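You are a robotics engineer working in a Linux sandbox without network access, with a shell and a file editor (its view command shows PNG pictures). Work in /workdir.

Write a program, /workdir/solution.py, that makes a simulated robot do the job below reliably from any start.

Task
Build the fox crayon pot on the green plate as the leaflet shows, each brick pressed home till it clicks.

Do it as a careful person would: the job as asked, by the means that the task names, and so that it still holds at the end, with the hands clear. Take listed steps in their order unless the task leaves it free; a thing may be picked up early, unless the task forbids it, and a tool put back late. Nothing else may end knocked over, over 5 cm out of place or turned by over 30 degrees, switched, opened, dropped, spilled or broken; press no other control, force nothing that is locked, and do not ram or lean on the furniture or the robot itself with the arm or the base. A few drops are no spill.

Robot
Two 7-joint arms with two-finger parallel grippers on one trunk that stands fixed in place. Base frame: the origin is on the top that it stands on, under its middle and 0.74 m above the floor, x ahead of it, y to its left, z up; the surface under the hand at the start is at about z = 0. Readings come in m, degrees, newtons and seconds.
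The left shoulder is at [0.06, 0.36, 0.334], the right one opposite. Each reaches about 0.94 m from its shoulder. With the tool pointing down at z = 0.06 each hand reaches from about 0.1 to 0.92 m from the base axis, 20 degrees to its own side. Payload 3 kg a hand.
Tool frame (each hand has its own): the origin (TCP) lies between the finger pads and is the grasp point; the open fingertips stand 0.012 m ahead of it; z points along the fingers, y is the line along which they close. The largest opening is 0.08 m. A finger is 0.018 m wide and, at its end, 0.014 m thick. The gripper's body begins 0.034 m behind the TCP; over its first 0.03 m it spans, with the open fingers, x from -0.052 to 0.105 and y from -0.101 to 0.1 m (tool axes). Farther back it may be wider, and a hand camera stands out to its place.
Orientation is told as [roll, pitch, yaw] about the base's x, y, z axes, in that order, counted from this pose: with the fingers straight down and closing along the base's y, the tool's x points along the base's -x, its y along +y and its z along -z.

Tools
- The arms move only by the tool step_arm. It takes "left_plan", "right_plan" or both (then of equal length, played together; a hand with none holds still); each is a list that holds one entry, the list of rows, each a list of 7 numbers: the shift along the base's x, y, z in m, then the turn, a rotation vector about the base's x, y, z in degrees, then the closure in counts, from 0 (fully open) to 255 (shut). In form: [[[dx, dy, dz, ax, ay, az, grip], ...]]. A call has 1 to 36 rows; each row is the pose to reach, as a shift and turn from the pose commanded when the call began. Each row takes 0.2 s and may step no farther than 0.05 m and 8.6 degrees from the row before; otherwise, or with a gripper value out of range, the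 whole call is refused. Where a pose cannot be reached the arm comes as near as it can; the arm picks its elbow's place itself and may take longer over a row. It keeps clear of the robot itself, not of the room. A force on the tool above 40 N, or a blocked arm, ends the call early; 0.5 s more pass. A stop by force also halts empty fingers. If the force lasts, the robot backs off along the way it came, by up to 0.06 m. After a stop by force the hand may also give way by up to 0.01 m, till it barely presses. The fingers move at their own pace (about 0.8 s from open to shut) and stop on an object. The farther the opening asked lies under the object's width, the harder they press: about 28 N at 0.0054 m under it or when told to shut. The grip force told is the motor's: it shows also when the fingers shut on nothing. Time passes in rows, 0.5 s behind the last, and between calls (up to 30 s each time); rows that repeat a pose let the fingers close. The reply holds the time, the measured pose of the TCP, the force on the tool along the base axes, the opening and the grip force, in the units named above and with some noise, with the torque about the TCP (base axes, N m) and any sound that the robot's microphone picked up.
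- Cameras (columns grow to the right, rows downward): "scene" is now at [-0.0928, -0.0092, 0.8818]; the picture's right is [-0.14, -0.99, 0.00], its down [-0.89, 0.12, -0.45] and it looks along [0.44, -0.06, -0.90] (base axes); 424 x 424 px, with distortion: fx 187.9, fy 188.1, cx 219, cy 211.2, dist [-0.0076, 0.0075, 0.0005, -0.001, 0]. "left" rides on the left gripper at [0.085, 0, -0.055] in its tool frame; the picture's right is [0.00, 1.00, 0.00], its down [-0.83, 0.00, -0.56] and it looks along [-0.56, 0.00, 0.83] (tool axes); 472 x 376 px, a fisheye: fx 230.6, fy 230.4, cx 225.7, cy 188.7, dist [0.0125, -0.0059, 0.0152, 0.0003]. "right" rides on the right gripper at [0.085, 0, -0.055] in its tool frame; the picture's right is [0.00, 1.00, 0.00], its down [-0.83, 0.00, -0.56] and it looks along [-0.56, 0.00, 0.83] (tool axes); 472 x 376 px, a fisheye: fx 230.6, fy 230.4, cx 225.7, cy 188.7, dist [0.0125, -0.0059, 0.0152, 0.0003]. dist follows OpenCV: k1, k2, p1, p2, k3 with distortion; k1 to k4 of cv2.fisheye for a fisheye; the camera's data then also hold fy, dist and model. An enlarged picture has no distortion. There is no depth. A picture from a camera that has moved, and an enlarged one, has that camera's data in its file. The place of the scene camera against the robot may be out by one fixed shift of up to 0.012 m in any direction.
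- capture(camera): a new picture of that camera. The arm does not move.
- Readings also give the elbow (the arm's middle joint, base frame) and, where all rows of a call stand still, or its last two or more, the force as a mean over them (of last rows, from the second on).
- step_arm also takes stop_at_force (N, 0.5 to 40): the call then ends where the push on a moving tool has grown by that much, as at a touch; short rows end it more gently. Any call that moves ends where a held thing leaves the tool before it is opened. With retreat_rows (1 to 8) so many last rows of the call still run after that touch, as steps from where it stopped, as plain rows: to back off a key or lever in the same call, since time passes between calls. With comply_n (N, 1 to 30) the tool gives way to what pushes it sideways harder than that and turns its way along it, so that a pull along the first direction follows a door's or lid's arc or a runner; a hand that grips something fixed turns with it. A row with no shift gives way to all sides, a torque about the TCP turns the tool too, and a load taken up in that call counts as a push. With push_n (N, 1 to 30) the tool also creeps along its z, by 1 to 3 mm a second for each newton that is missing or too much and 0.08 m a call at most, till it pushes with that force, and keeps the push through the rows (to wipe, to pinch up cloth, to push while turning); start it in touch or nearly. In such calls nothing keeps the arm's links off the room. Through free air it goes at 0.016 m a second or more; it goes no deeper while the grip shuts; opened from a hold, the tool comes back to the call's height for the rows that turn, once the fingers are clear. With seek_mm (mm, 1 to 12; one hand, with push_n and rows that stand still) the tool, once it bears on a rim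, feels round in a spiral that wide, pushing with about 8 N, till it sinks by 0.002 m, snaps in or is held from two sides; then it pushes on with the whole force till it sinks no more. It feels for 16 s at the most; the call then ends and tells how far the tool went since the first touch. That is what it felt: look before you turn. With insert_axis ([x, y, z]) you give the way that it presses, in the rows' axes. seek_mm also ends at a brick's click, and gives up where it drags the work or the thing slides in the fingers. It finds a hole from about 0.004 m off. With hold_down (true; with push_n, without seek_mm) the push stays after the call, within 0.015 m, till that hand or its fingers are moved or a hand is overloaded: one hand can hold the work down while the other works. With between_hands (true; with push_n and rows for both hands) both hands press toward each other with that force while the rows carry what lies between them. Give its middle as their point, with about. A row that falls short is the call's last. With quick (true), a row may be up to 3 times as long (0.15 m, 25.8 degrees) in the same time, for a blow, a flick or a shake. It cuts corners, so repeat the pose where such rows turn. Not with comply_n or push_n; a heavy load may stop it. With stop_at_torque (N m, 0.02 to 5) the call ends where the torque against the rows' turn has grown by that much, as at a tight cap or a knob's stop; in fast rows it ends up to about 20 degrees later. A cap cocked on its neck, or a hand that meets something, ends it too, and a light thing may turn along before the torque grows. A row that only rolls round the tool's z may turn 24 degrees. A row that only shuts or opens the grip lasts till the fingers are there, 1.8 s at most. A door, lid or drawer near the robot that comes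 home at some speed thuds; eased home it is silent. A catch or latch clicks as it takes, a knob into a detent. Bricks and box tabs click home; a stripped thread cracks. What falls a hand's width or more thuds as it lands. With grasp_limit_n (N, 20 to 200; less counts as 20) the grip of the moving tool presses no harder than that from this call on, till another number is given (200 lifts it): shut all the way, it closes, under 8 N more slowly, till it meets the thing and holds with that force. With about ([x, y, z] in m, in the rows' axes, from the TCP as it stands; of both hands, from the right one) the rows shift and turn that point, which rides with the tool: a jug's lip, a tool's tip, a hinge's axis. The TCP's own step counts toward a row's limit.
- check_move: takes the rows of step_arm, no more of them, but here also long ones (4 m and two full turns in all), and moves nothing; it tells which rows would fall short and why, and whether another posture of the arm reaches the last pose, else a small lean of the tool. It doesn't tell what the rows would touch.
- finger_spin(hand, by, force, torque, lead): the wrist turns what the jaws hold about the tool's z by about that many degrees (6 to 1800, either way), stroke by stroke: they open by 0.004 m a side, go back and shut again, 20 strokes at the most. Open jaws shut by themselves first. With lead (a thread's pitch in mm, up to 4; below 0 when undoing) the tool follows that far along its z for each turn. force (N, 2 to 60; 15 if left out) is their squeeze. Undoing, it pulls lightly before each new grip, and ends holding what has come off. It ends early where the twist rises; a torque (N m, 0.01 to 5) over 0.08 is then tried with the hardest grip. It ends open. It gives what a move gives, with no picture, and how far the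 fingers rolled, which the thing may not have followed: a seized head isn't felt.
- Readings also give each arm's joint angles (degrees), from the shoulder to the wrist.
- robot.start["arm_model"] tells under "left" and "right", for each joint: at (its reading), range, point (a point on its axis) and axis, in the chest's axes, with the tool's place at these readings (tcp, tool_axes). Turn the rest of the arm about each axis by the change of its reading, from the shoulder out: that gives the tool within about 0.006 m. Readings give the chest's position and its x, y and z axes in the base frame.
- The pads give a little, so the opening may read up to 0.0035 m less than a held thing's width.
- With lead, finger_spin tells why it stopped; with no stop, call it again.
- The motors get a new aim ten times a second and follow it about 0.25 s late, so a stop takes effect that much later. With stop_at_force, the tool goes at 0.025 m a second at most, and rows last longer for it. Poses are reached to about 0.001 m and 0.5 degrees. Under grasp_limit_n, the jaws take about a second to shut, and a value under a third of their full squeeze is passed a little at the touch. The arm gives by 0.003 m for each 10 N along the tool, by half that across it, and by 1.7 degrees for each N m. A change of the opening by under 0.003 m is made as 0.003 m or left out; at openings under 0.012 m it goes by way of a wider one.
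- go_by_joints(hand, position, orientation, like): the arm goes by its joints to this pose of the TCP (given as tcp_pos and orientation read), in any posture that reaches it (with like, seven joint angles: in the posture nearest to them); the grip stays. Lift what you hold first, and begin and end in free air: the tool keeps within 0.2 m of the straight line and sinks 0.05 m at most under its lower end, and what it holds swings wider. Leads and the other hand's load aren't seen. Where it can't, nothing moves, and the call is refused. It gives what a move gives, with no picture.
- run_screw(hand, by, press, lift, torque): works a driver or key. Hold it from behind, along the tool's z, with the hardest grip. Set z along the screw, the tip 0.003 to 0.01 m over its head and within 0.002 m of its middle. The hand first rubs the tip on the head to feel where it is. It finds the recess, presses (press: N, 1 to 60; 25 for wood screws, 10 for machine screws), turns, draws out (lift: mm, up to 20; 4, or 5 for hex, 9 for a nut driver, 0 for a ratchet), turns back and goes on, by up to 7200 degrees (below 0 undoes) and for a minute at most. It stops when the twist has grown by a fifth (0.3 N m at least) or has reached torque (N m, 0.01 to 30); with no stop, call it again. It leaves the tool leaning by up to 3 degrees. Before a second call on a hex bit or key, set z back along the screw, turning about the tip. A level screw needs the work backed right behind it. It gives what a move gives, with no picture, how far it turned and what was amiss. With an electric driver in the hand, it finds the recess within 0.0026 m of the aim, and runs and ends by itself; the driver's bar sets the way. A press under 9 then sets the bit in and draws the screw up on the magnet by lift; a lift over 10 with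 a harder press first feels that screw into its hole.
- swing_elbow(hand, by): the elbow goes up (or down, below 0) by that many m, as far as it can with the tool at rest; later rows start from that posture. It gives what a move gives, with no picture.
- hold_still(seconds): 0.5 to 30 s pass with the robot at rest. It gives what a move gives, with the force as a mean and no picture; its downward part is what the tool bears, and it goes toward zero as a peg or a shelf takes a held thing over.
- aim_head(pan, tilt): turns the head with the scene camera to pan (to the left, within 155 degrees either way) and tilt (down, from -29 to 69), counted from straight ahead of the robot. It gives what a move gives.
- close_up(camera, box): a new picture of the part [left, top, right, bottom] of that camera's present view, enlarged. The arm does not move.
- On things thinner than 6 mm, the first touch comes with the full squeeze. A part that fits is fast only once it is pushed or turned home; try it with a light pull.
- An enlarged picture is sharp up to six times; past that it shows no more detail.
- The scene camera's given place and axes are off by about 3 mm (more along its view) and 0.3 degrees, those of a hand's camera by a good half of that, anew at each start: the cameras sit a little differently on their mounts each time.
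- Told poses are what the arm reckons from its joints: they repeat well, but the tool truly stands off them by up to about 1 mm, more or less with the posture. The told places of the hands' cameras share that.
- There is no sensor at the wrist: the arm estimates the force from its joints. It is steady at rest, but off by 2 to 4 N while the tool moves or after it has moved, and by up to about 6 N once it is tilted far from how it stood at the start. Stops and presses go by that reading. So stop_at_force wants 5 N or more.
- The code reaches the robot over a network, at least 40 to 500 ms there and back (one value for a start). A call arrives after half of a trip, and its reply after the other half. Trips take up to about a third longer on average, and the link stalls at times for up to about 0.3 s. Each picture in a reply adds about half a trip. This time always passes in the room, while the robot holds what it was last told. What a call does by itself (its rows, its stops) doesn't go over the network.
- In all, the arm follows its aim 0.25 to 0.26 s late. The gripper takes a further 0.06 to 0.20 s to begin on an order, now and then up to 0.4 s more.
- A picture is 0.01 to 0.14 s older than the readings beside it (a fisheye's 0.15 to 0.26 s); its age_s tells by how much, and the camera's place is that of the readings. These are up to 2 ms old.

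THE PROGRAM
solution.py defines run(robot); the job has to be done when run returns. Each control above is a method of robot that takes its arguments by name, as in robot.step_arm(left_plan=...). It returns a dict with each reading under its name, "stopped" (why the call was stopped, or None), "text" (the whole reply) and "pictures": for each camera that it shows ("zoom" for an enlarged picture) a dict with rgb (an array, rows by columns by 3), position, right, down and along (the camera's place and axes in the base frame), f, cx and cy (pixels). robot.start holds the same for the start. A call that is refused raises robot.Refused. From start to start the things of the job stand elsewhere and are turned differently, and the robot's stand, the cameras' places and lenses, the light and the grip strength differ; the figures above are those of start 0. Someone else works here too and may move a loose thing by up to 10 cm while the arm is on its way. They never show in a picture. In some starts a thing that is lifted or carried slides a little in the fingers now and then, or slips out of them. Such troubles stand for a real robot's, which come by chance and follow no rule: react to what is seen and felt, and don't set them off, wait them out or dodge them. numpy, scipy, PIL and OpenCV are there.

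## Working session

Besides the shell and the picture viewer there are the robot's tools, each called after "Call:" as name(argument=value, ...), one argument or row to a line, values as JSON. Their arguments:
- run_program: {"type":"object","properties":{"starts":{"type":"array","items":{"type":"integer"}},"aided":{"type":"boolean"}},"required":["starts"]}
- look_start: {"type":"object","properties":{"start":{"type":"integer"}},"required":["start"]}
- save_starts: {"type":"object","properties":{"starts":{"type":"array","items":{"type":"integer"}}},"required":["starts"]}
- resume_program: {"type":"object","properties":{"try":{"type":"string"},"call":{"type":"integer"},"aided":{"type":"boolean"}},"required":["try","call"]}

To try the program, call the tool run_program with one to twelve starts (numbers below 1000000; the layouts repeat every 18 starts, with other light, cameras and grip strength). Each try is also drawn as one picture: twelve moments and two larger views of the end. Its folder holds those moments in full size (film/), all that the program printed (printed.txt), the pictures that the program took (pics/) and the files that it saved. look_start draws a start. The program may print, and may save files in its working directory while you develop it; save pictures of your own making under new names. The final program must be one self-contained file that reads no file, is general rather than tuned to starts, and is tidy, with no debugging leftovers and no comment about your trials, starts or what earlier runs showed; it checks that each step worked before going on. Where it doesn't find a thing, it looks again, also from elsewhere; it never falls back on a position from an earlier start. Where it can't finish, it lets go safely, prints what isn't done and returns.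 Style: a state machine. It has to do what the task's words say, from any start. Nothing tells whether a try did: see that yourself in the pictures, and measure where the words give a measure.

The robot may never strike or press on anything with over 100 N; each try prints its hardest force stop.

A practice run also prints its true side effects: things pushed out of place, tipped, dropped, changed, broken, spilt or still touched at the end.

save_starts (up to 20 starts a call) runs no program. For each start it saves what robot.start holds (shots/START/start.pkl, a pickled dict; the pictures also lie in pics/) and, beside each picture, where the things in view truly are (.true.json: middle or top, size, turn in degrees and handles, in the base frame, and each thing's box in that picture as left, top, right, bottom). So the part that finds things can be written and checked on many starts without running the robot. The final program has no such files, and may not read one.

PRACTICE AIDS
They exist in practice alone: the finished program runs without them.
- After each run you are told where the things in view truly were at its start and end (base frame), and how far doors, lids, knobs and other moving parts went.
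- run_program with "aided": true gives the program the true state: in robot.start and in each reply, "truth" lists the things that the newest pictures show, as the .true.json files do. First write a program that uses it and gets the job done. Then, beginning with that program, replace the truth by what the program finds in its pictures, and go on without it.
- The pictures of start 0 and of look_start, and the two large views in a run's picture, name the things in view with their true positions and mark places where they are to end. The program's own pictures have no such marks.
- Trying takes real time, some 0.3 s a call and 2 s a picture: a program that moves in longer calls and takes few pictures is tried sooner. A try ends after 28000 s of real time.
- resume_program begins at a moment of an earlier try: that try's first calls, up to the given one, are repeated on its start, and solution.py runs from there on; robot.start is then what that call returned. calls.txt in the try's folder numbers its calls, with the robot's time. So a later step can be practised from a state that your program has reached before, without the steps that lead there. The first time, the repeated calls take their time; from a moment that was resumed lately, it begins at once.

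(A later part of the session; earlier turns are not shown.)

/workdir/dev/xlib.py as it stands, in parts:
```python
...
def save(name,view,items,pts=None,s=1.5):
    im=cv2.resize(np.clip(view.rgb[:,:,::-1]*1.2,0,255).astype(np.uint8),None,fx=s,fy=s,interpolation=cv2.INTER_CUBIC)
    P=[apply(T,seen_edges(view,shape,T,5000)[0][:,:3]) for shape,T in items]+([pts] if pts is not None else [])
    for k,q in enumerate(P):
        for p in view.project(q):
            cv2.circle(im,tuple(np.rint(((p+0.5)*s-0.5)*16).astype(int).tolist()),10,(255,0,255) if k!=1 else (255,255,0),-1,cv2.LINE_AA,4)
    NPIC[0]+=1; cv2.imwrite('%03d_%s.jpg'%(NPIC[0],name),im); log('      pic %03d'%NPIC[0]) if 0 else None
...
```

```bash
cd /workdir/runs; for s in 68 70; do f=047_start$s/log.txt; echo "=== $s"; n=$(grep -n '^SABOTAGE' $f | tail -1 | cut -d: -f1); tail -n +$n $f | grep -v 'would fall short\|joints\|measure\|^    [a-z]* [a-z]* (\|elbow' | cut -c1-170 | head -90; done
```

```text
=== 68
SABOTAGE 0 0.3 True (301.64 -58.98 69.39) y120.10 t(22.28 -41.64)
> slipped 156s
LOST (301.64 -58.98 69.39) y120.10 t(22.28 -41.64)
> seek 158s
      gains 0.81 [-119, -136, -201, -188]
      fallen (264.26 -6.05 11.19) y125.53 t(-2.63 -0.15) 0.60 [0.   0.   0.02 0.   0.44]
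      fallen (252.31 -267.79 34.22) y151.57 t(-74.75 12.14) 0.33 [0.   0.   0.   0.   0.34]
      fallen (329.52 -68.41 35.62) y-49.37 t(0.74 83.23) 0.63 [0.   0.   0.   0.   0.86]
      fallen (318.67 -128.64 9.93) y45.60 t(44.85 -42.04) 0.23 [0. 0. 0. 0. 1.]
      fallen (212.63 -95.13 28.31) y90.25 t(79.31 -0.98) 0.58 [0.   0.   0.01 0.14 0.  ]
      fallen (266.83 -25.95 62.76) y100.32 t(54.66 35.25) 0.87 [0.   0.   0.   0.   0.99]
> choose 240s
> inspect 240s
inspect [('white', 'square', '(290.54 -42.95 8.09) y35.05 t(0.58 -5.64)', np.float64(0.75))]
> choose 248s
> survey 248s
      fallen (216.43 -94.63 36.21) y-153.91 t(62.47 21.19) 0.24 [0.   0.   0.   0.   0.09]
      fallen (214.03 -200.14 22.98) y-142.36 t(-36.04 49.43) 0.23 [0.   0.   0.   0.   0.84]
      fallen (213.22 -102.23 34.59) y80.68 t(73.50 -5.24) 0.29 [0. 0. 0. 0. 0.]
      fallen (287.52 -17.14 54.67) y91.69 t(-69.98 -20.02) 0.47 [0.   0.   0.   0.   0.97]
      fallen (255.06 -79.61 26.10) y-90.76 t(-89.22 0.76) 0.24 [0.   0.   0.03 0.   0.62]
      fallen (280.93 -128.12 25.47) y-166.11 t(-18.64 46.54) 0.10 [0. 0. 0. 0. 1.]
      fallen (214.28 -108.69 25.14) y76.65 t(75.73 -13.92) 0.20 [0.   0.   0.   0.   0.08]
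      gains 0.75 [-159, -146, -151, -138]
      fallen (275.10 -32.77 69.67) y-53.79 t(54.50 35.50) 0.57 [0.   0.   0.   0.   0.97]
      fallen (264.76 -66.21 56.61) y-27.96 t(0.90 86.16) 0.40 [0.   0.   0.   0.   0.59]
      fallen (271.05 -27.12 67.05) y-54.12 t(54.57 35.43) 0.50 [0.  0.  0.  0.  0.8]
      fallen (265.30 -22.65 66.66) y-130.04 t(54.38 35.25) 0.57 [0.   0.   0.   0.   0.74]
      fallen (223.48 -79.00 31.16) y89.26 t(7.62 -82.15) 0.15 [0.   0.   0.   0.   0.28]
      fallen (368.22 -235.79 17.08) y-91.90 t(-80.82 0.94) 0.39 [0.   0.   0.   0.01 0.44]
      fallen (419.09 -129.69 51.58) y-15.13 t(25.26 64.61) 0.23 [0.02 0.   0.05 0.02 0.53]
      gains 0.82 [-269, -249, -275, -273]
      fallen (278.98 -24.10 42.13) y164.22 t(-35.14 53.96) 0.77 [0.   0.   0.   0.   0.89]
      fallen (453.76 -124.97 35.91) y178.31 t(-9.41 -80.54) 0.14 [0.02 0.   0.01 0.01 0.55]
      fallen (542.44 -52.03 42.62) y-0.78 t(-0.10 89.68) 0.59 [0.12 0.   0.29 0.49 0.04]
      fallen (367.28 -197.10 41.21) y-21.01 t(-77.84 -9.26) 0.34 [0.04 0.   0.   0.07 0.28]
      fallen (334.75 -39.12 46.87) y-164.99 t(34.60 53.81) 0.26 [0.   0.   0.02 0.   0.92]
      fallen (548.03 -60.61 20.84) y-89.56 t(-66.50 -0.60) 0.46 [0.   0.   0.14 0.   0.38]
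      fallen (440.54 167.75 32.17) y170.78 t(2.29 66.39) 0.13 [0.   0.   0.16 0.01 0.79]
      fallen (343.97 -36.95 40.40) y-139.97 t(48.71 40.77) 0.14 [0.   0.   0.01 0.   0.95]
      fallen (118.21 -350.55 27.02) y110.82 t(58.07 13.92) 0.21 [0.   0.   0.01 0.   0.97]
      fallen (111.54 -383.87 33.03) y132.14 t(31.43 -53.79) 0.23 [0.   0.   0.01 0.   0.95]
      fallen (97.56 -316.39 26.54) y143.50 t(34.08 36.36) 0.16 [0.   0.   0.   0.   0.99]
      fallen (151.99 -221.62 54.73) y89.65 t(22.14 -67.42) 0.21 [0.   0.   0.1  0.   0.37]
      fallen (244.38 -506.78 16.88) y29.45 t(28.90 -58.81) 0.24 [0.   0.   0.06 0.02 0.86]
      fallen (112.26 -331.85 31.53) y121.49 t(52.93 23.46) 0.19 [0.   0.   0.   0.   0.97]
      fallen (272.24 -535.38 33.23) y-81.34 t(85.77 -3.72) 0.29 [0.   0.   0.01 0.   0.8 ]
      fallen (213.17 -112.58 27.56) y91.50 t(78.26 -0.85) 0.49 [0.   0.   0.01 0.   0.07]
      fallen (264.71 -381.25 21.08) y179.32 t(0.75 81.54) 0.41 [0.   0.   0.   0.   0.95]
      fallen (130.71 -337.69 30.00) y91.72 t(9.65 -0.98) 0.07 [0.   0.   0.02 0.   0.76]
      fallen (299.52 -380.49 29.85) y-40.65 t(0.76 81.39) 0.44 [0.   0.   0.   0.   0.39]
      fallen (327.33 -441.11 38.65) y3.04 t(-81.52 -6.35) 0.22 [0.   0.   0.   0.01 0.97]
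      fallen (228.85 -520.77 33.27) y-95.07 t(-75.28 -14.55) 0.28 [0.06 0.   0.02 0.   0.75]
      fallen (245.03 -516.92 39.58) y167.81 t(-70.14 19.85) 0.26 [0.   0.   0.07 0.05 0.64]
      fallen (467.47 -309.41 46.26) y-101.55 t(-4.44 -16.59) 0.14 [0.   0.   0.   0.   0.89]
      fallen (327.45 -445.30 33.04) y27.82 t(-80.01 -7.68) 0.22 [0.   0.   0.   0.01 0.98]
      fallen (444.39 -161.40 22.75) y-173.47 t(-4.21 67.25) 0.35 [0.   0.   0.   0.   0.96]
      fallen (213.11 -109.41 27.64) y91.41 t(78.20 -0.83) 0.49 [0.   0.   0.01 0.   0.08]
      fallen (302.80 -123.54 19.94) y-6.15 t(-2.51 -62.74) 0.15 [0. 0. 0. 0. 1.]
      fallen (470.98 -301.93 40.37) y-106.07 t(-4.26 -22.83) 0.14 [0.   0.   0.   0.   0.89]
      fallen (196.97 -167.40 17.53) y39.30 t(34.06 -43.15) 0.24 [0.   0.   0.   0.   0.11]
      fallen (462.05 -330.27 28.88) y83.01 t(68.45 -9.84) 0.19 [0.   0.   0.05 0.   0.  ]
      fallen (407.52 -498.04 25.74) y-4.04 t(-78.39 -10.59) 0.18 [0.   0.   0.   0.15 0.8 ]
      fallen (371.17 -335.51 23.64) y-1.25 t(-1.43 -81.46) 0.27 [0.   0.   0.   0.   0.02]
      fallen (432.80 -471.49 31.21) y145.64 t(41.98 47.98) 0.35 [0.   0.   0.   0.   0.95]
      fallen (432.17 -471.00 34.26) y135.78 t(44.35 45.65) 0.35 [0.   0.   0.   0.   0.97]
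      fallen (459.18 -150.44 55.32) y-44.08 t(-63.13 24.47) 0.15 [0.04 0.   0.03 0.   0.72]
      fallen (515.40 -139.43 25.90) y3.84 t(-2.69 -69.50) 0.17 [0.   0.   0.85 0.   0.13]
      fallen (365.69 -223.59 41.34) y25.49 t(-82.37 1.19) 0.58 [0.   0.   0.   0.   0.43]
      fallen (467.92 -327.56 44.19) y-92.01 t(0.10 -2.04) 0.17 [0.   0.   0.05 0.   0.  ]
      fallen (369.17 -229.80 14.09) y-91.00 t(-81.67 1.01) 0.44 [0.   0.   0.   0.   0.48]
      fallen (87.09 307.02 11.27) y-8.11 t(-7.88 -81.36) 0.27 [0.   0.   0.12 0.02 0.7 ]
      fallen (118.21 369.14 22.72) y125.33 t(51.07 36.72) 0.24 [0.   0.   0.02 0.04 0.85]
      fallen (114.67 283.91 -5.84) y39.95 t(-0.42 1.24) 0.30 [0.   0.   0.16 0.03 0.  ]
      fallen (242.09 219.30 16.22) y-86.85 t(-84.77 -3.95) 0.39 [0.   0.   0.   0.   0.53]
      fallen (228.37 424.84 44.49) y150.86 t(80.40 -1.27) 0.35 [0.   0.   0.   0.   0.27]
      fallen (110.23 381.59 46.05) y139.71 t(40.07 49.93) 0.31 [0.   0.   0.   0.01 1.  ]
      fallen (244.90 299.68 35.76) y143.08 t(-72.29 -16.05) 0.32 [0.   0.   0.   0.02 0.63]
      fallen (384.01 166.66 38.51) y-92.97 t(4.82 77.05) 0.39 [0.   0.   0.   0.   0.02]
      fallen (355.69 189.13 27.07) y-124.75 t(-55.47 32.99) 0.38 [0.   0.   0.04 0.01 0.46]
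      fallen (291.63 254.37 37.08) y-44.08 t(-2.13 4.29) 0.31 [0.   0.   0.15 0.18 0.5 ]
      fallen (419.18 455.65 25.57) y-102.64 t(-77.02 11.59) 0.25 [0.01 0.   0.06 0.02 0.84]
      fallen (200.03 442.55 19.90) y91.96 t(76.06 -0.12) 0.59 [0.   0.   0.   0.   0.88]
      fallen (356.76 428.81 16.36) y-88.31 t(-82.97 -1.23) 0.54 [0.   0.   0.   0.   0.65]
      fallen (298.11 440.12 42.07) y52.07 t(-66.42 -22.94) 0.27 [0.1  0.   0.27 0.11 0.03]
      fallen (356.95 429.91 14.27) y-88.66 t(-83.07 -1.34) 0.52 [0.   0.   0.   0.   0.71]
      fallen (346.11 167.51 38.74) y-57.52 t(0.38 78.62) 0.51 [0.   0.   0.   0.   0.08]
      fallen (384.19 165.00 26.25) y-179.93 t(0.18 78.44) 0.43 [0.   0.   0.   0.   0.03]
      fallen (477.76 204.28 28.34) y-169.19 t(-15.82 -74.11) 0.27 [0.   0.   0.02 0.02 0.38]
      fallen (463.81 402.44 41.64) y-8.84 t(-37.52 51.33) 0.26 [0.02 0.   0.04 0.01 0.92]
=== 70
SABOTAGE 11 0.9 True (410.24 92.10 59.40) y173.30 t(-0.10 0.01)
> slipped 6225s
LOST (410.24 92.10 59.30) y173.30 t(-0.10 0.01)
> seek 6226s
      gains 0.83 [-628, -626, -469, -519]
      fallen (401.48 68.88 25.17) y173.49 t(-2.84 -22.14) 0.82 [0.82 0.   0.06 0.31 0.  ]
      confirm (402.01 68.23 24.65) y173.55 t(-2.53 -21.61) 0.82 0.84
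      confirm (402.62 69.04 24.02) y174.07 t(1.62 1.98) 0.68 0.54
      confirm (400.09 57.43 15.76) y179.27 t(1.03 88.39) 0.60 0.46
FOUND orange long (402.01 68.23 24.65) y173.55 t(-2.53 -21.61) tilt 158
> choose 6252s
> inspect 6252s
inspect [('orange', 'square', '(417.41 244.76 3.68) y83.62 t(0.87 12.90)', np.float64(0.76))]
> choose 6256s
> inspect 6263s
inspect [('orange', 'long', '(401.41 69.48 26.67) y173.70 t(-3.00 -21.97)', np.float64(0.85))]
> choose 6274s
> grasp 6285s
grasp right MOVES orange long hold (-0.00 -2.93 6.88) y90.00 t(-0.00 -47.18) w 63.7 open 79.7 stretch 0.420 wind -13
> set_down 6291s
set_down (210.82 128.06 22.49) y-78.08 t(73.02 11.64)
> seek 6309s
      fallen (262.50 129.35 35.63) y-81.24 t(-79.12 -9.58) 0.50 [0.35 0.   0.37 0.8  0.  ]
      fallen (256.14 135.52 21.14) y-82.90 t(-0.19 -0.13) 0.80 [0.57 0.   0.24 0.62 0.  ]
      confirm (256.45 136.04 21.30) y-82.81 t(-0.26 0.31) 0.80 0.84
      confirm (256.27 136.05 2.68) y-82.89 t(-0.36 -0.10) 0.54 0.50
      confirm (260.09 128.17 40.40) y-83.38 t(-71.41 -8.77) 0.50 0.40
      fallen (348.24 112.43 47.97) y-8.22 t(-8.23 -81.77) 0.46 [0.12 0.   0.26 0.04 0.02]
      fallen (235.38 118.00 32.12) y-170.98 t(-5.34 -84.64) 0.25 [0.32 0.   0.04 0.8  0.  ]
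      fallen (356.76 113.58 47.12) y-3.39 t(-13.00 -75.15) 0.61 [0.25 0.   0.3  0.02 0.07]
      fallen (247.70 118.74 56.21) y121.69 t(-66.53 -17.19) 0.37 [0.41 0.   0.17 0.75 0.  ]
      confirm (368.11 109.47 40.62) y-1.21 t(-9.23 -78.62) 0.61 0.57
      confirm (358.48 111.08 58.54) y-48.94 t(8.67 70.75) 0.52 0.40
      fallen (383.77 175.03 42.70) y-4.11 t(4.83 1.86) 0.47 [0.83 0.   0.06 0.25 0.02]
      fallen (469.54 132.48 16.83) y91.83 t(80.51 1.67) 0.40 [0.55 0.   0.02 0.55 0.  ]
      fallen (356.99 156.95 79.63) y-69.93 t(5.86 59.17) 0.47 [0.81 0.   0.02 0.25 0.04]
      fallen (483.97 142.96 9.78) y95.55 t(46.26 1.31) 0.67 [0.31 0.   0.07 0.89 0.  ]
      confirm (470.31 148.53 33.61) y92.50 t(48.57 0.79) 0.67 0.47
      fallen (406.11 235.52 20.29) y93.23 t(6.69 -4.36) 0.39 [0.72 0.   0.   0.44 0.  ]
      fallen (418.38 219.39 47.50) y-164.50 t(-58.85 -1.02) 0.67 [0.88 0.   0.   0.31 0.  ]
      fallen (340.23 4.63 37.90) y9.28 t(56.94 -17.98) 0.30 [0.5  0.   0.02 0.29 0.36]
      confirm (414.96 220.76 50.06) y-164.50 t(-58.85 -1.02) 0.67 0.00
      confirm (412.73 224.74 41.46) y17.94 t(-5.07 -78.14) 0.51 0.00
      fallen (403.50 172.89 88.24) y10.37 t(7.24 81.87) 0.57 [0.74 0.   0.   0.38 0.  ]
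      fallen (284.14 148.76 58.86) y12.64 t(-20.85 -68.92) 0.19 [0.1  0.   0.04 0.85 0.  ]
      fallen (406.98 166.51 77.02) y-57.46 t(-58.11 5.66) 0.54 [0.49 0.   0.42 0.61 0.  ]
      confirm (398.58 174.23 96.43) y1.51 t(7.01 82.91) 0.57 0.19
      confirm (387.65 169.34 101.08) y-44.62 t(-53.72 8.09) 0.54 0.43
      confirm (391.42 199.01 85.33) y-1.04 t(-9.41 -77.67) 0.54 0.32
      fallen (479.11 126.45 13.76) y101.46 t(73.56 8.69) 0.46 [0.34 0.   0.04 0.86 0.  ]
      fallen (417.06 185.53 57.96) y3.28 t(3.68 -85.75) 0.46 [0.75 0.   0.01 0.41 0.  ]
      fallen (423.15 153.61 69.79) y-153.59 t(45.28 -5.55) 0.53 [0.41 0.   0.01 0.79 0.  ]
      fallen (386.05 168.72 69.38) y-80.28 t(6.58 71.05) 0.58 [0.96 0.   0.   0.22 0.  ]
> choose 6954s
> inspect 6964s
inspect [('orange', 'long', '(255.54 135.54 24.42) y-82.98 t(3.47 -0.32)', np.float64(0.85))]
> choose 6982s
> grasp 6997s
grasp left MOVES orange long hold (-0.00 1.47 5.88) y-90.00 t(-0.00 21.60) w 63.7 open 79.7 stretch 0.219 wind 101
> set_down 7004s
set_down (273.11 -129.52 26.87) y-156.47 t(-22.85 63.11)
> seek 7021s
       4495.2 left [0.2708, -0.1238, 0.204] miss 16.0 F [0.1, 3.8, 1.6] w 0.0755   [-78.0, -56.1, 126.8, 76.3, 25.2, 120.9, -22.9]
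   WOUND UP [-78.0, -56.1, 126.8, 76.3, 25.2, 120.9, -22.9]
      fallen (273.42 -131.88 21.18) y-158.17 t(-21.83 68.17) 0.80 [1. 0. 0. 0. 0.]
      confirm (273.70 -130.65 20.59) y-158.28 t(-21.72 68.28) 0.80 0.73
      fallen (287.64 -145.74 21.27) y-156.15 t(-23.71 66.09) 0.54 [0.   0.   0.69 0.04 0.2 ]
      fallen (325.77 -35.89 30.79) y-76.00 t(16.76 50.13) 0.34 [0.3  0.   0.16 0.34 0.28]
      fallen (264.60 -145.22 66.32) y-10.32 t(63.17 18.76) 0.32 [0.38 0.   0.36 0.05 0.  ]
      fallen (268.88 -153.20 50.81) y-86.49 t(-20.76 67.51) 0.27 [0.49 0.   0.31 0.18 0.01]
      fallen (344.18 -58.29 61.44) y25.88 t(-47.82 26.56) 0.31 [0.22 0.   0.2  0.37 0.2 ]
      fallen (248.79 -143.64 41.43) y-60.91 t(-74.70 -10.12) 0.35 [0.13 0.   0.   0.02 0.49]
      fallen (384.93 90.78 44.74) y167.70 t(-1.58 7.70) 0.41 [0.89 0.   0.   0.   0.11]
      fallen (374.81 -45.71 31.85) y37.68 t(-78.52 10.96) 0.21 [0.06 0.   0.18 0.02 0.63]
      fallen (386.76 89.23 61.27) y-37.15 t(4.98 46.78) 0.44 [0.94 0.   0.   0.18 0.  ]
      fallen (350.44 -58.11 43.12) y124.95 t(-54.08 24.84) 0.31 [0.18 0.   0.34 0.31 0.12]
      fallen (326.21 -30.73 50.07) y16.95 t(-28.15 -60.19) 0.25 [0.45 0.   0.15 0.42 0.08]
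      fallen (323.64 -50.43 64.69) y-21.59 t(-59.61 -11.24) 0.38 [0.34 0.   0.25 0.33 0.04]
      fallen (241.04 -98.69 18.84) y12.26 t(11.41 -74.94) 0.32 [0.08 0.   0.   0.02 0.14]
      fallen (314.28 -47.35 49.28) y56.28 t(70.05 -19.78) 0.34 [0.38 0.   0.26 0.44 0.05]
      fallen (316.42 -100.49 23.37) y-68.52 t(-63.61 -21.08) 0.16 [0.07 0.   0.   0.   0.88]
      fallen (332.12 -45.77 51.83) y15.78 t(2.25 -84.30) 0.38 [0.39 0.   0.39 0.41 0.01]
      fallen (279.79 -141.05 62.09) y-26.47 t(-17.40 68.48) 0.32 [0.54 0.   0.37 0.03 0.  ]
> choose 7461s
> inspect 7462s
inspect [('orange', 'long', '(273.54 -131.52 21.31) y-158.20 t(-21.80 68.19)', np.float64(0.77))]
> choose 7482s
> grasp 7484s
grasp left MOVES orange long hold (-0.00 3.64 11.25) y90.00 t(-0.00 65.59) w 63.7 open 79.7 stretch 0.391 wind 43
> set_down 7489s
```

```bash
cd /workdir/runs; ls 047_start68 | head -60; cat ../dev/p3_find.py
```

```text
001_work.jpg
002_leaflet.jpg
003_i00.jpg
004_g00.jpg
005_lost.jpg
006_odd.pkl
007_odd.jpg
008_fallen.jpg
009_fallen.pkl
010_fallen.jpg
011_fallen.pkl
012_fallen.jpg
013_fallen.pkl
014_fallen.jpg
015_fallen.pkl
016_fallen.jpg
017_fallen.pkl
018_fallen.jpg
019_fallen.pkl
020_lost.jpg
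021_i00.jpg
022_odd.pkl
023_odd.jpg
024_fallen.jpg
025_fallen.pkl
026_fallen.jpg
027_fallen.pkl
028_odd.pkl
029_odd.jpg
030_fallen.jpg
031_fallen.pkl
032_odd.pkl
033_odd.jpg
034_fallen.jpg
035_fallen.pkl
036_fallen.jpg
037_fallen.pkl
038_fallen.jpg
039_fallen.pkl
040_fallen.jpg
041_fallen.pkl
042_odd.pkl
043_odd.jpg
044_fallen.jpg
045_fallen.pkl
046_fallen.jpg
047_fallen.pkl
048_fallen.jpg
049_fallen.pkl
050_odd.pkl
051_odd.jpg
052_fallen.jpg
053_fallen.pkl
054_fallen.jpg
055_fallen.pkl
056_fallen.jpg
057_fallen.pkl
058_fallen.jpg
059_fallen.pkl
060_odd.pkl

# ---------------------------------------------------------------- finding things

COLOURS = ("orange", "blue", "black", "brown", "white")
LEVEL = np.array([0.004, 0.004, 0.003, 1.5, 1.5, 6.0])
LOOSE = np.array([0.006, 0.006, 0.004, 10.0, 10.0, 10.0])


class Brick:
    """A loose brick, with the colour shares from each picture that showed it."""

    def __init__(self, kind, frame, score, shares):
        self.kind, self.frame, self.score, self.shares = kind, frame, score, shares

    @property
    def colour(self):
        orange, blue, dark, brown, white = np.mean(self.shares, 0)
        if self.kind == "round" and dark > 0.7 and blue < 0.4:
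            return "black"
        fitting = (("orange", orange > 0.15), ("blue", blue > 0.12 and self.kind == "round"),
                   ("brown", brown > 0.35 and self.kind == "slope"), ("white", white > 0.3), ("black", dark > 0.25))
        return next((colour for colour, fits in fitting if fits), "unknown")

    @property
    def shape(self):
        return SHAPES[self.kind]

    @property
    def middle(self):
        return apply(self.frame, BRICK_H / 2 * UP)


def from_above(view, height, grain, reach=0.2):
    """The picture laid flat on a level plane: the image, each pixel's place and whether the picture covers it."""
    corners = view.on_plane(np.array([[0, 0], [1, 0], [0, 1], [1, 1], [0.5, 0.5]]) * (view.size - 1.0), height)
    low = np.maximum(corners.min(0), corners[4] - reach)
    high = np.minimum(corners.max(0), corners[4] + reach)
    x, y = np.meshgrid(np.arange(low[0], high[0], grain), np.arange(low[1], high[1], grain))
    places = np.stack([x, y, np.full_like(x, height)], -1)
    pixels = view.project(places).astype(np.float32)
    image = cv2.remap(view.rgb, pixels[..., 0], pixels[..., 1], cv2.INTER_LINEAR, borderMode=cv2.BORDER_REPLICATE)
    return image, places, view.inside(pixels)


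def find_studs(view, height):
    """Places and strengths of the rings that studs at about this height show."""
    grain = 0.0005
    image, places, covered = from_above(view, height, grain)
    xx, xy, yy = slopes_of(cv2.GaussianBlur(np.log(image.astype(np.float32) + 25), (0, 0), 0.8))
    total = xx + yy + 4 * np.percentile((xx + yy)[covered], 35) + 0.02 ** 2
    u, v = np.meshgrid(*[np.arange(-12, 13) * grain] * 2)
    radius, angle = np.hypot(u, v), np.arctan2(v, u)
    ring = sum(np.exp(-0.5 * ((radius - r) / 0.0005) ** 2) / r for r in (BORE_R, STUD_R))
    ring /= ring.sum()
    strength = (cv2.filter2D((xx - yy) / total, -1, ring * np.cos(2 * angle))
                + cv2.filter2D(2 * xy / total, -1, ring * np.sin(2 * angle))) * covered
    peaks = (strength >= cv2.dilate(strength, np.ones((15, 15), np.uint8))) & (strength > 0.4)
    return places[peaks], strength[peaks]


def brick_guesses(studs):
    """(kind, pose, studs used) for each way that a pair of studs and its neighbours could be one brick's."""
    gaps = np.linalg.norm(studs[:, None] - studs, axis=2)
    guesses = {}
    for i, j in np.argwhere(np.abs(gaps - PITCH) < 0.002):
        step = studs[j] - studs[i]
        yaw = np.degrees(np.arctan2(step[1], step[0]))
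        between = (studs[i] + studs[j]) / 2 - (BRICK_H + STUD_H) * UP
        for kind, turn, offset, least in (("long", 0, 0, 7), ("long", 0, PITCH, 7), ("square", 0, 0, 4),
                                          ("round", 0, 0, 3), ("slope", 90, 0, 2)):
            frame = pose(between, yaw) @ pose((offset, PITCH / 2, 0), turn)
            misses = np.linalg.norm(apply(frame, SHAPES[kind].studs)[:, None, :2] - studs[:, :2], axis=2)
            used = frozenset(np.flatnonzero(misses.min(0) < 0.003))
            if len(used) >= least:
                guesses.setdefault((kind, used, i < j if len(used) == 2 else None), frame)
    return [(key[0], frame, key[1]) for key, frame in guesses.items()]


def silhouette(view, shape, frame):
    mask = np.zeros(view.rgb.shape[:2], np.uint8)
    corners = view.project(apply(frame, shape.body_edges[:, :3]))
    return cv2.fillConvexPoly(mask, cv2.convexHull(np.rint(np.clip(corners, -5000, 5000)).astype(np.int32)), 1)


def body_pixels(view, shape, frame):
    """Masks of the picture: the shape's own pixels, and a band round it."""
    mask = silhouette(view, shape, frame)
    millimetre = view.scale(frame[:3, 3]) / 1000
    inner = cv2.distanceTransform(mask, cv2.DIST_L2, 3) > millimetre
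    outer = cv2.distanceTransform(1 - mask, cv2.DIST_L2, 3)
    return inner, (outer > 3 * millimetre) & (outer < 14 * millimetre)


def hue_and_fullness(rgb):
    hsv = cv2.cvtColor(np.asarray(rgb, np.float32).reshape(-1, 1, 3) / 255, cv2.COLOR_RGB2HSV)
    return hsv.reshape(np.shape(rgb)).transpose(-1, *range(np.ndim(rgb) - 1))


def colour_tests(rgb, around):
    """Which pixels look like each of the COLOURS, in the light round them."""
    hue, fullness, _ = hue_and_fullness(rgb)
    value, warmth = rgb.max(-1) / around, (rgb[..., 0] - rgb[..., 2]) / around
    red, green, blue = np.moveaxis(rgb + 8, -1, 0)
    reddish = np.abs(wrap(hue - 12)) < 20
    return np.array([reddish & (fullness > 0.5) & (warmth > 0.75), (blue > 1.35 * red) & (blue > 1.2 * green),
                     (value < 0.6) & (green < 1.35 * red), reddish & (fullness > 0.25) & (value < 1.05),
                     (fullness < 0.4) & (value > 0.9)])


def colour_shares(view, shape, frame):
    """The shares of the shape's pixels that look like each of the COLOURS."""
    inner, band = body_pixels(view, shape, frame)
    if inner.sum() < 30 or band.sum() < 30:
        return np.zeros(len(COLOURS))
    return colour_tests(cv2.blur(view.rgb, (3, 3))[inner].astype(float), np.median(view.rgb[band].max(1)) + 1.0).mean(1)


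def locate_loose(view, shape, frame, reach, turns=(0,)):
    """Locates a loose brick. If it matches poorly it may lean any way, as on the edge of a mat."""
    best = locate(view, shape, frame, reach, turns, LOOSE, enough=0.8)
    if best[1] < 0.8 and tilt_of(frame) < 25:
        crown = pose(shape.studs.mean(0))
        level = pose((frame @ crown)[:3, 3], yaw_of(frame))
        leans = [rotation(heading * UP) @ (lean, 0, 0) for lean in (8, 15) for heading in range(0, 360, 45)]
        starts = [moved(level, turn=lean) @ np.linalg.inv(crown) for lean in leans]
        fits = [settle(view, shape, start, LOOSE) for _, start in search(view, shape, starts, 1.7 * reach, 0.001)[:4]]
        best = max([best] + fits, key=lambda pair: pair[1] - 0.002 * tilt_of(pair[0]))
    return best


def fit_brick(view, kind, frame):
    """The brick that this guess settles on, as level as the guess or leaning."""
    shape = SHAPES[kind]
    ground = max(MAT_H, shape.lowest(frame))
    guesses = [moved(frame, turn=(0, 0, turn)) for turn in (-4, 0, 4)]
    fits = []
    for _, start in search(view, shape, guesses, 0.002, 0.001, 150)[:1]:
        level = refine([view], shape, start, LEVEL)
        for fit in (level, refine([view], shape, start, LOOSE, start=0.0022)):
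            fits.append((match(view, shape, fit) - 0.002 * tilt_of(fit), fit))
    score, frame = max(fits, key=lambda pair: pair[0], default=(0.0, frame))
    score += 0.002 * tilt_of(frame)
    if 0.45 < score < 0.8:
        fit, better = locate_loose(view, shape, frame, 0.002)
        if better - 0.002 * tilt_of(fit) > score - 0.002 * tilt_of(frame):
            score, frame = better, fit
    shares = colour_shares(view, shape, frame)
    lowest = shape.lowest(frame)
    if lowest < 0 or lowest > ground and score < 0.8:
        sight = frame[:3, 3] - view.eye
        frame = moved(frame, sight / sight[2] * (np.clip(lowest, 0, ground) - lowest))
    return Brick(kind, frame, score, [shares])


def overlap(first, second):
    """Whether two bricks would fill the same room."""
    for one, other in ((first, second), (second, first)):
        core = apply(np.linalg.inv(other.frame) @ one.frame, one.shape.studs * [1, 1, 0.5])
        if (np.abs(core - BRICK_H / 2 * UP) < [*other.shape.half, 0.016]).all(1).any():
            return True
    return False


def best_apart(bricks):
    """Of bricks that would fill the same room, the one that explains the most."""
    kept = []
    for brick in sorted(bricks, key=lambda each: -each.score - 0.025 * len(each.shape.studs)):
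        if not any(overlap(brick, other) for other in kept):
            kept.append(brick)
    return kept


def find_bricks(view, wanted):
    """The upright bricks whose studs show at wanted places."""
    studs, _ = find_studs(view, MAT_H / 2 + BRICK_H + STUD_H)
    guesses = brick_guesses(studs[wanted(studs)])
    bricks, taken = [], set()
    for size in range(8, 1, -1):
        fits = [(fit_brick(view, kind, frame), used) for kind, frame, used in guesses
                if len(used) == size and not used & taken]
        for brick, used in fits:
            if brick.score > 0.55 and (brick.colour, brick.kind) in {(slot.colour, slot.kind) for slot in MODEL}:
                bricks.append(brick)
                taken |= used
    return best_apart(bricks)


def odd_spots(view, colour, bricks):
    """Places in line with a patch of this colour beside the known bricks, or with a crowd of its unexplained edges."""
    pixels = np.stack(np.meshgrid(*map(np.arange, view.size)), -1).astype(float)
    millimetre = view.scale(view.on_plane(view.size / 2, BRICK_H)) / 1000

    def block(side):
        return np.ones((max(2, int(side * millimetre)),) * 2, np.uint8)

    rgb, around = cv2.blur(view.rgb, (3, 3)).astype(float), cv2.medianBlur(view.rgb, 2 * int(40 * millimetre) + 1) + 1.0
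    coloured = colour_tests(rgb, around.max(2))[COLOURS.index(colour)].astype(np.float32)
    known = cv2.dilate(sum((silhouette(view, *brick) for brick in bricks), np.zeros_like(view.unexplained)), block(5))
    contrast = np.linalg.norm(np.log((rgb + 20) / (around + 20)), axis=2)
    patches = cv2.morphologyEx(coloured * (known == 0) * np.minimum(contrast, 1.2) ** 2, cv2.MORPH_OPEN, block(5))
    edges = cv2.dilate(cv2.morphologyEx(coloured, cv2.MORPH_OPEN, block(2)), block(5)) * view.edge_maps(0).max(0) ** 2
    found = []
    for clues, least in ((patches, 0.02), (edges, 0.01)):
        crowd = cv2.GaussianBlur(clues, (0, 0), 12 * millimetre)
        peaks = (crowd >= cv2.dilate(crowd, block(25))) & (crowd > least)
        found.append(view.on_plane(pixels[peaks][np.argsort(-crowd[peaks])], BRICK_H))
    return found


def resting_turns(kind):
    """The ways in which a brick can lie on level ground."""
    tips = {"long": [(90, 0, 0), (0, 90, 0)], "square": [(90, 0, 0)], "round": [(90, 0, 0)],
            "slope": [(90, 0, 0), (-90, 0, 0), (0, -90, 0), (0, 140, 0)]}[kind]
    rolls = (0, 22, 45, 68) if kind == "round" else (0,)
    turns = [np.eye(3), rotation((180, 0, 0))] + [rotation(tip) @ rotation(roll * UP) for tip in tips for roll in rolls]
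    return [rotation(yaw * UP) @ turn for turn in turns for yaw in range(0, 360, 8)]


def rests(shape, frame, solids):
    """Whether a brick can lie so: not in the table or in a solid, and not in mid-air."""
    lowest, edges = shape.lowest(frame), apply(frame, shape.body_edges[:, :3])
    return (lowest > -0.008 and not inside_solids(apply(frame, shape.studs * [1, 1, 0.5]), solids).any()
            and (lowest < MAT_H + 0.008 or inside_solids(edges - 0.013 * UP, solids).any()))


def fit_fallen(view, colour, kind, place, grounds, turns, solids):
    """The bricks that may lie in line with a place, in one of these attitudes on one of these grounds."""
    shape, index = SHAPES[kind], COLOURS.index(colour)

    def possible(frame):
        return rests(shape, frame, solids) and view.inside(view.project(apply(frame, shape.edges[:, :3]))).all()

    def best(fits):
        scored = [(match(view, shape, fit, strict=True), fit) for fit, _ in fits if possible(fit)]
        return sorted(scored, key=lambda pair: -pair[0])

    frames = []
    for turn, ground in product(turns, grounds):
        centred = pose(turn=turn) @ pose(-BRICK_H / 2 * UP)
        frames.append(moved(centred, view.on_plane(view.project(place), ground - shape.lowest(centred))))
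    starts = [frame for _, frame in search(view, shape, frames, 0.0175, 0.0025, 120)[:400] if possible(frame)]
    starts = [frame for _, frame in search(view, shape, starts[:80], 0.0026, 0.0013, 250)]
    fits = [settle(view, shape, refine([view], shape, start, LOOSE, start=0.0025), LOOSE) for start in starts[:16]]
    fits += [locate(view, shape, frame, 0.003, slack=LOOSE) for _, frame in best(fits)[:2]]
    for score, frame in best(fits)[:1]: log("      fallen", ps(frame), "%.2f" % score, np.round(colour_shares(view, shape, frame), 2))  #DBG
    bricks = []
    for score, frame in best(fits):
        if (score > 0.5 and all(frame[:3, 2] @ other.frame[:3, 2] < 0.97 for other in bricks)
                and colour_shares(view, shape, frame)[index] > 0.15):
            bricks.append(Brick(kind, frame, score, [np.eye(len(COLOURS))[index]] * 9))
    return bricks[:3]


def confirm(brick, eye, view):
    """Whether a brick that an eye found is borne out by a picture from elsewhere, to which it is then fitted."""
    sight = unit(brick.middle - eye)
    starts = [moved(brick.frame, depth * sight) for depth in np.arange(-0.012, 0.013, 0.003)]
    for _, start in search(view, brick.shape, starts, 0.002, 0.001)[:1]:
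        fit, score = locate(view, brick.shape, start, 0.002, slack=LOOSE)
        log("      confirm", ps(fit), "%.2f %.2f" % (brick.score, score))  #DBG
        if score > 0.6 and score + brick.score > 1.3 and fit[:3, 2] @ brick.frame[:3, 2] > 0.96:
            brick.frame, brick.score = fit, (score + brick.score) / 2
            return True
    return False


def green_patches(view):
    """The patches of green, largest first, each as its places (2 mm apart) at the height of the plate."""
    image, places, covered = from_above(view, PLATE_H, 0.002, 0.35)
    hue, fullness, _ = hue_and_fullness(cv2.blur(image, (3, 3)))
    green = ((np.abs(hue - 130) < 40) & (fullness > 0.35) & covered).astype(np.uint8)
    green = cv2.morphologyEx(green, cv2.MORPH_OPEN, np.ones((2, 2), np.uint8))
    labels = cv2.connectedComponents(cv2.dilate(green, np.ones((5, 5), np.uint8)))[1] * green
    sizes = np.bincount(labels.ravel())
    return [places[labels == label] for label in np.argsort(-sizes) if label and sizes[label] > 25]


def find_plate(view):
    """The rough poses (up to quarter turns) that the plate may have, by the green that shows of it."""
    plate = np.zeros((0, 2), np.float32)
    for patch in green_patches(view):
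        larger = np.vstack([plate, 1000 * patch[:, :2].astype(np.float32)])
        if max(cv2.minAreaRect(larger)[1]) < (142 if len(plate) else 170):
            plate = larger
    if len(plate) < 200:
        return []
    centre, sides, yaw = cv2.minAreaRect(plate)
    hidden = [(0,) if side > 105 else (side - 128, 128 - side) for side in sides]
    middle = pose((centre[0] / 1000, centre[1] / 1000, 0), yaw)
    return [middle @ pose((x / 2000, y / 2000, 0)) for x, y in product(*hidden)]


def locate_work(view, shape, frame, reach, turns=(0,), enough=0.7):
    """Locates the work, and makes sure that the fit is not a row of studs out."""
    frame, score = locate(view, shape, frame, reach, turns, enough=enough)
    for _ in range(3):
        rivals = [frame @ pose(PITCH * np.array(step)) for step in ((1, 0, 0), (-1, 0, 0), (0, 1, 0), (0, -1, 0))]
        gains = np.array([evidence(view, shape, rival) for rival in rivals]) - evidence(view, shape, frame)
        log("      gains %.2f" % score, np.round(gains).astype(int).tolist())  #DBG
        if gains.max() < 50:
            break
        log("   ALIAS %.2f" % score, np.round(gains))  #DBG
        frame, score = locate(view, shape, rivals[gains.argmax()], 0.002, enough=0)
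    return frame, score


class Leaflet:
    """The leaflet as an obstacle: it leans back, along the x axis of its frame, from its foot."""

    LEAN = np.tan(np.radians(29))

    def __init__(self, frame, half_width):
        self.frame, self.half_width = frame, half_width
        y, z = np.meshgrid(np.linspace(-half_width, half_width, 60), np.arange(0, 0.2, 0.006))
        self.skin = apply(frame, np.c_[z.ravel() * self.LEAN, y.ravel(), z.ravel()])

    def covers(self, points):
        local = apply(np.linalg.inv(self.frame), points)
        return (local[..., 0] > 0) & (np.abs(local[..., 1]) < self.half_width + 0.1)

    def backed_off(self, tool):
        """The tool's pose drawn back till the hand can turn freely."""
        x, y, z = apply(np.linalg.inv(self.frame), tool[:3, 3])
        excess = x + 0.12 - (z + 0.034) * self.LEAN if abs(y) < self.half_width + 0.12 else 0.0
        return moved(tool, -max(excess, 0.0) * self.frame[:3, 0])


def find_leaflet(view, plate):
    """The leaflet, from the line behind the plate where the table gives way to white paper, or None."""
    along = np.arange(-0.4, 0.4, 0.004)
    depths = np.arange(0.06, 0.4, 0.002)
    best = None
    for yaw in range(-16, 17):
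        frame = pose(plate[:3, 3] * [1, 1, 0], yaw)
        pixels = view.project(apply(frame, np.stack(np.meshgrid(depths, along, [0.0]), -1)[:, :, 0])).astype(np.float32)
        blue = cv2.blur(cv2.remap(view.tone[..., 2], pixels[..., 0], pixels[..., 1], cv2.INTER_LINEAR), (3, 3))
        covered = view.inside(pixels, 4)
        rise = (blue[:, 4:] - blue[:, :-4]) * (covered[:, 4:] & covered[:, :-4])
        scores = np.percentile(rise[np.abs(along) < 0.15], 30, axis=0)
        if best is None or scores.max() > best[0]:
            best = scores.max(), frame, depths[scores.argmax() + 2], rise[:, scores.argmax()]
    score, frame, depth, rise = best
    if score < 0.15:
        return None
    paper = along[cv2.medianBlur(rise.astype(np.float32)[:, None], 5)[:, 0] > 0.4 * score]
    runs = np.split(paper, np.flatnonzero(np.diff(paper) > 0.06) + 1)
    run = max(runs, key=len)
    return Leaflet(frame @ pose((depth - 0.003, (run[0] + run[-1]) / 2, 0)), (run[-1] - run[0]) / 2 + 0.02)
```

```bash
cd /workdir/runs/047_start68; python3 -c "
from PIL import Image
fs=['005_lost.jpg','018_fallen.jpg','020_lost.jpg','021_i00.jpg']
ims=[Image.open(f).convert('RGB') for f in fs]
ims=[i.resize((700,int(700*i.height/i.width))) for i in ims]
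H=max(i.height for i in ims)
m=Image.new('RGB',(1400,2*H))
for k,i in enumerate(ims): m.paste(i,(700*(k%2),H*(k//2)))
m.save('/tmp/m.png')"
```

```text
(no output)
```

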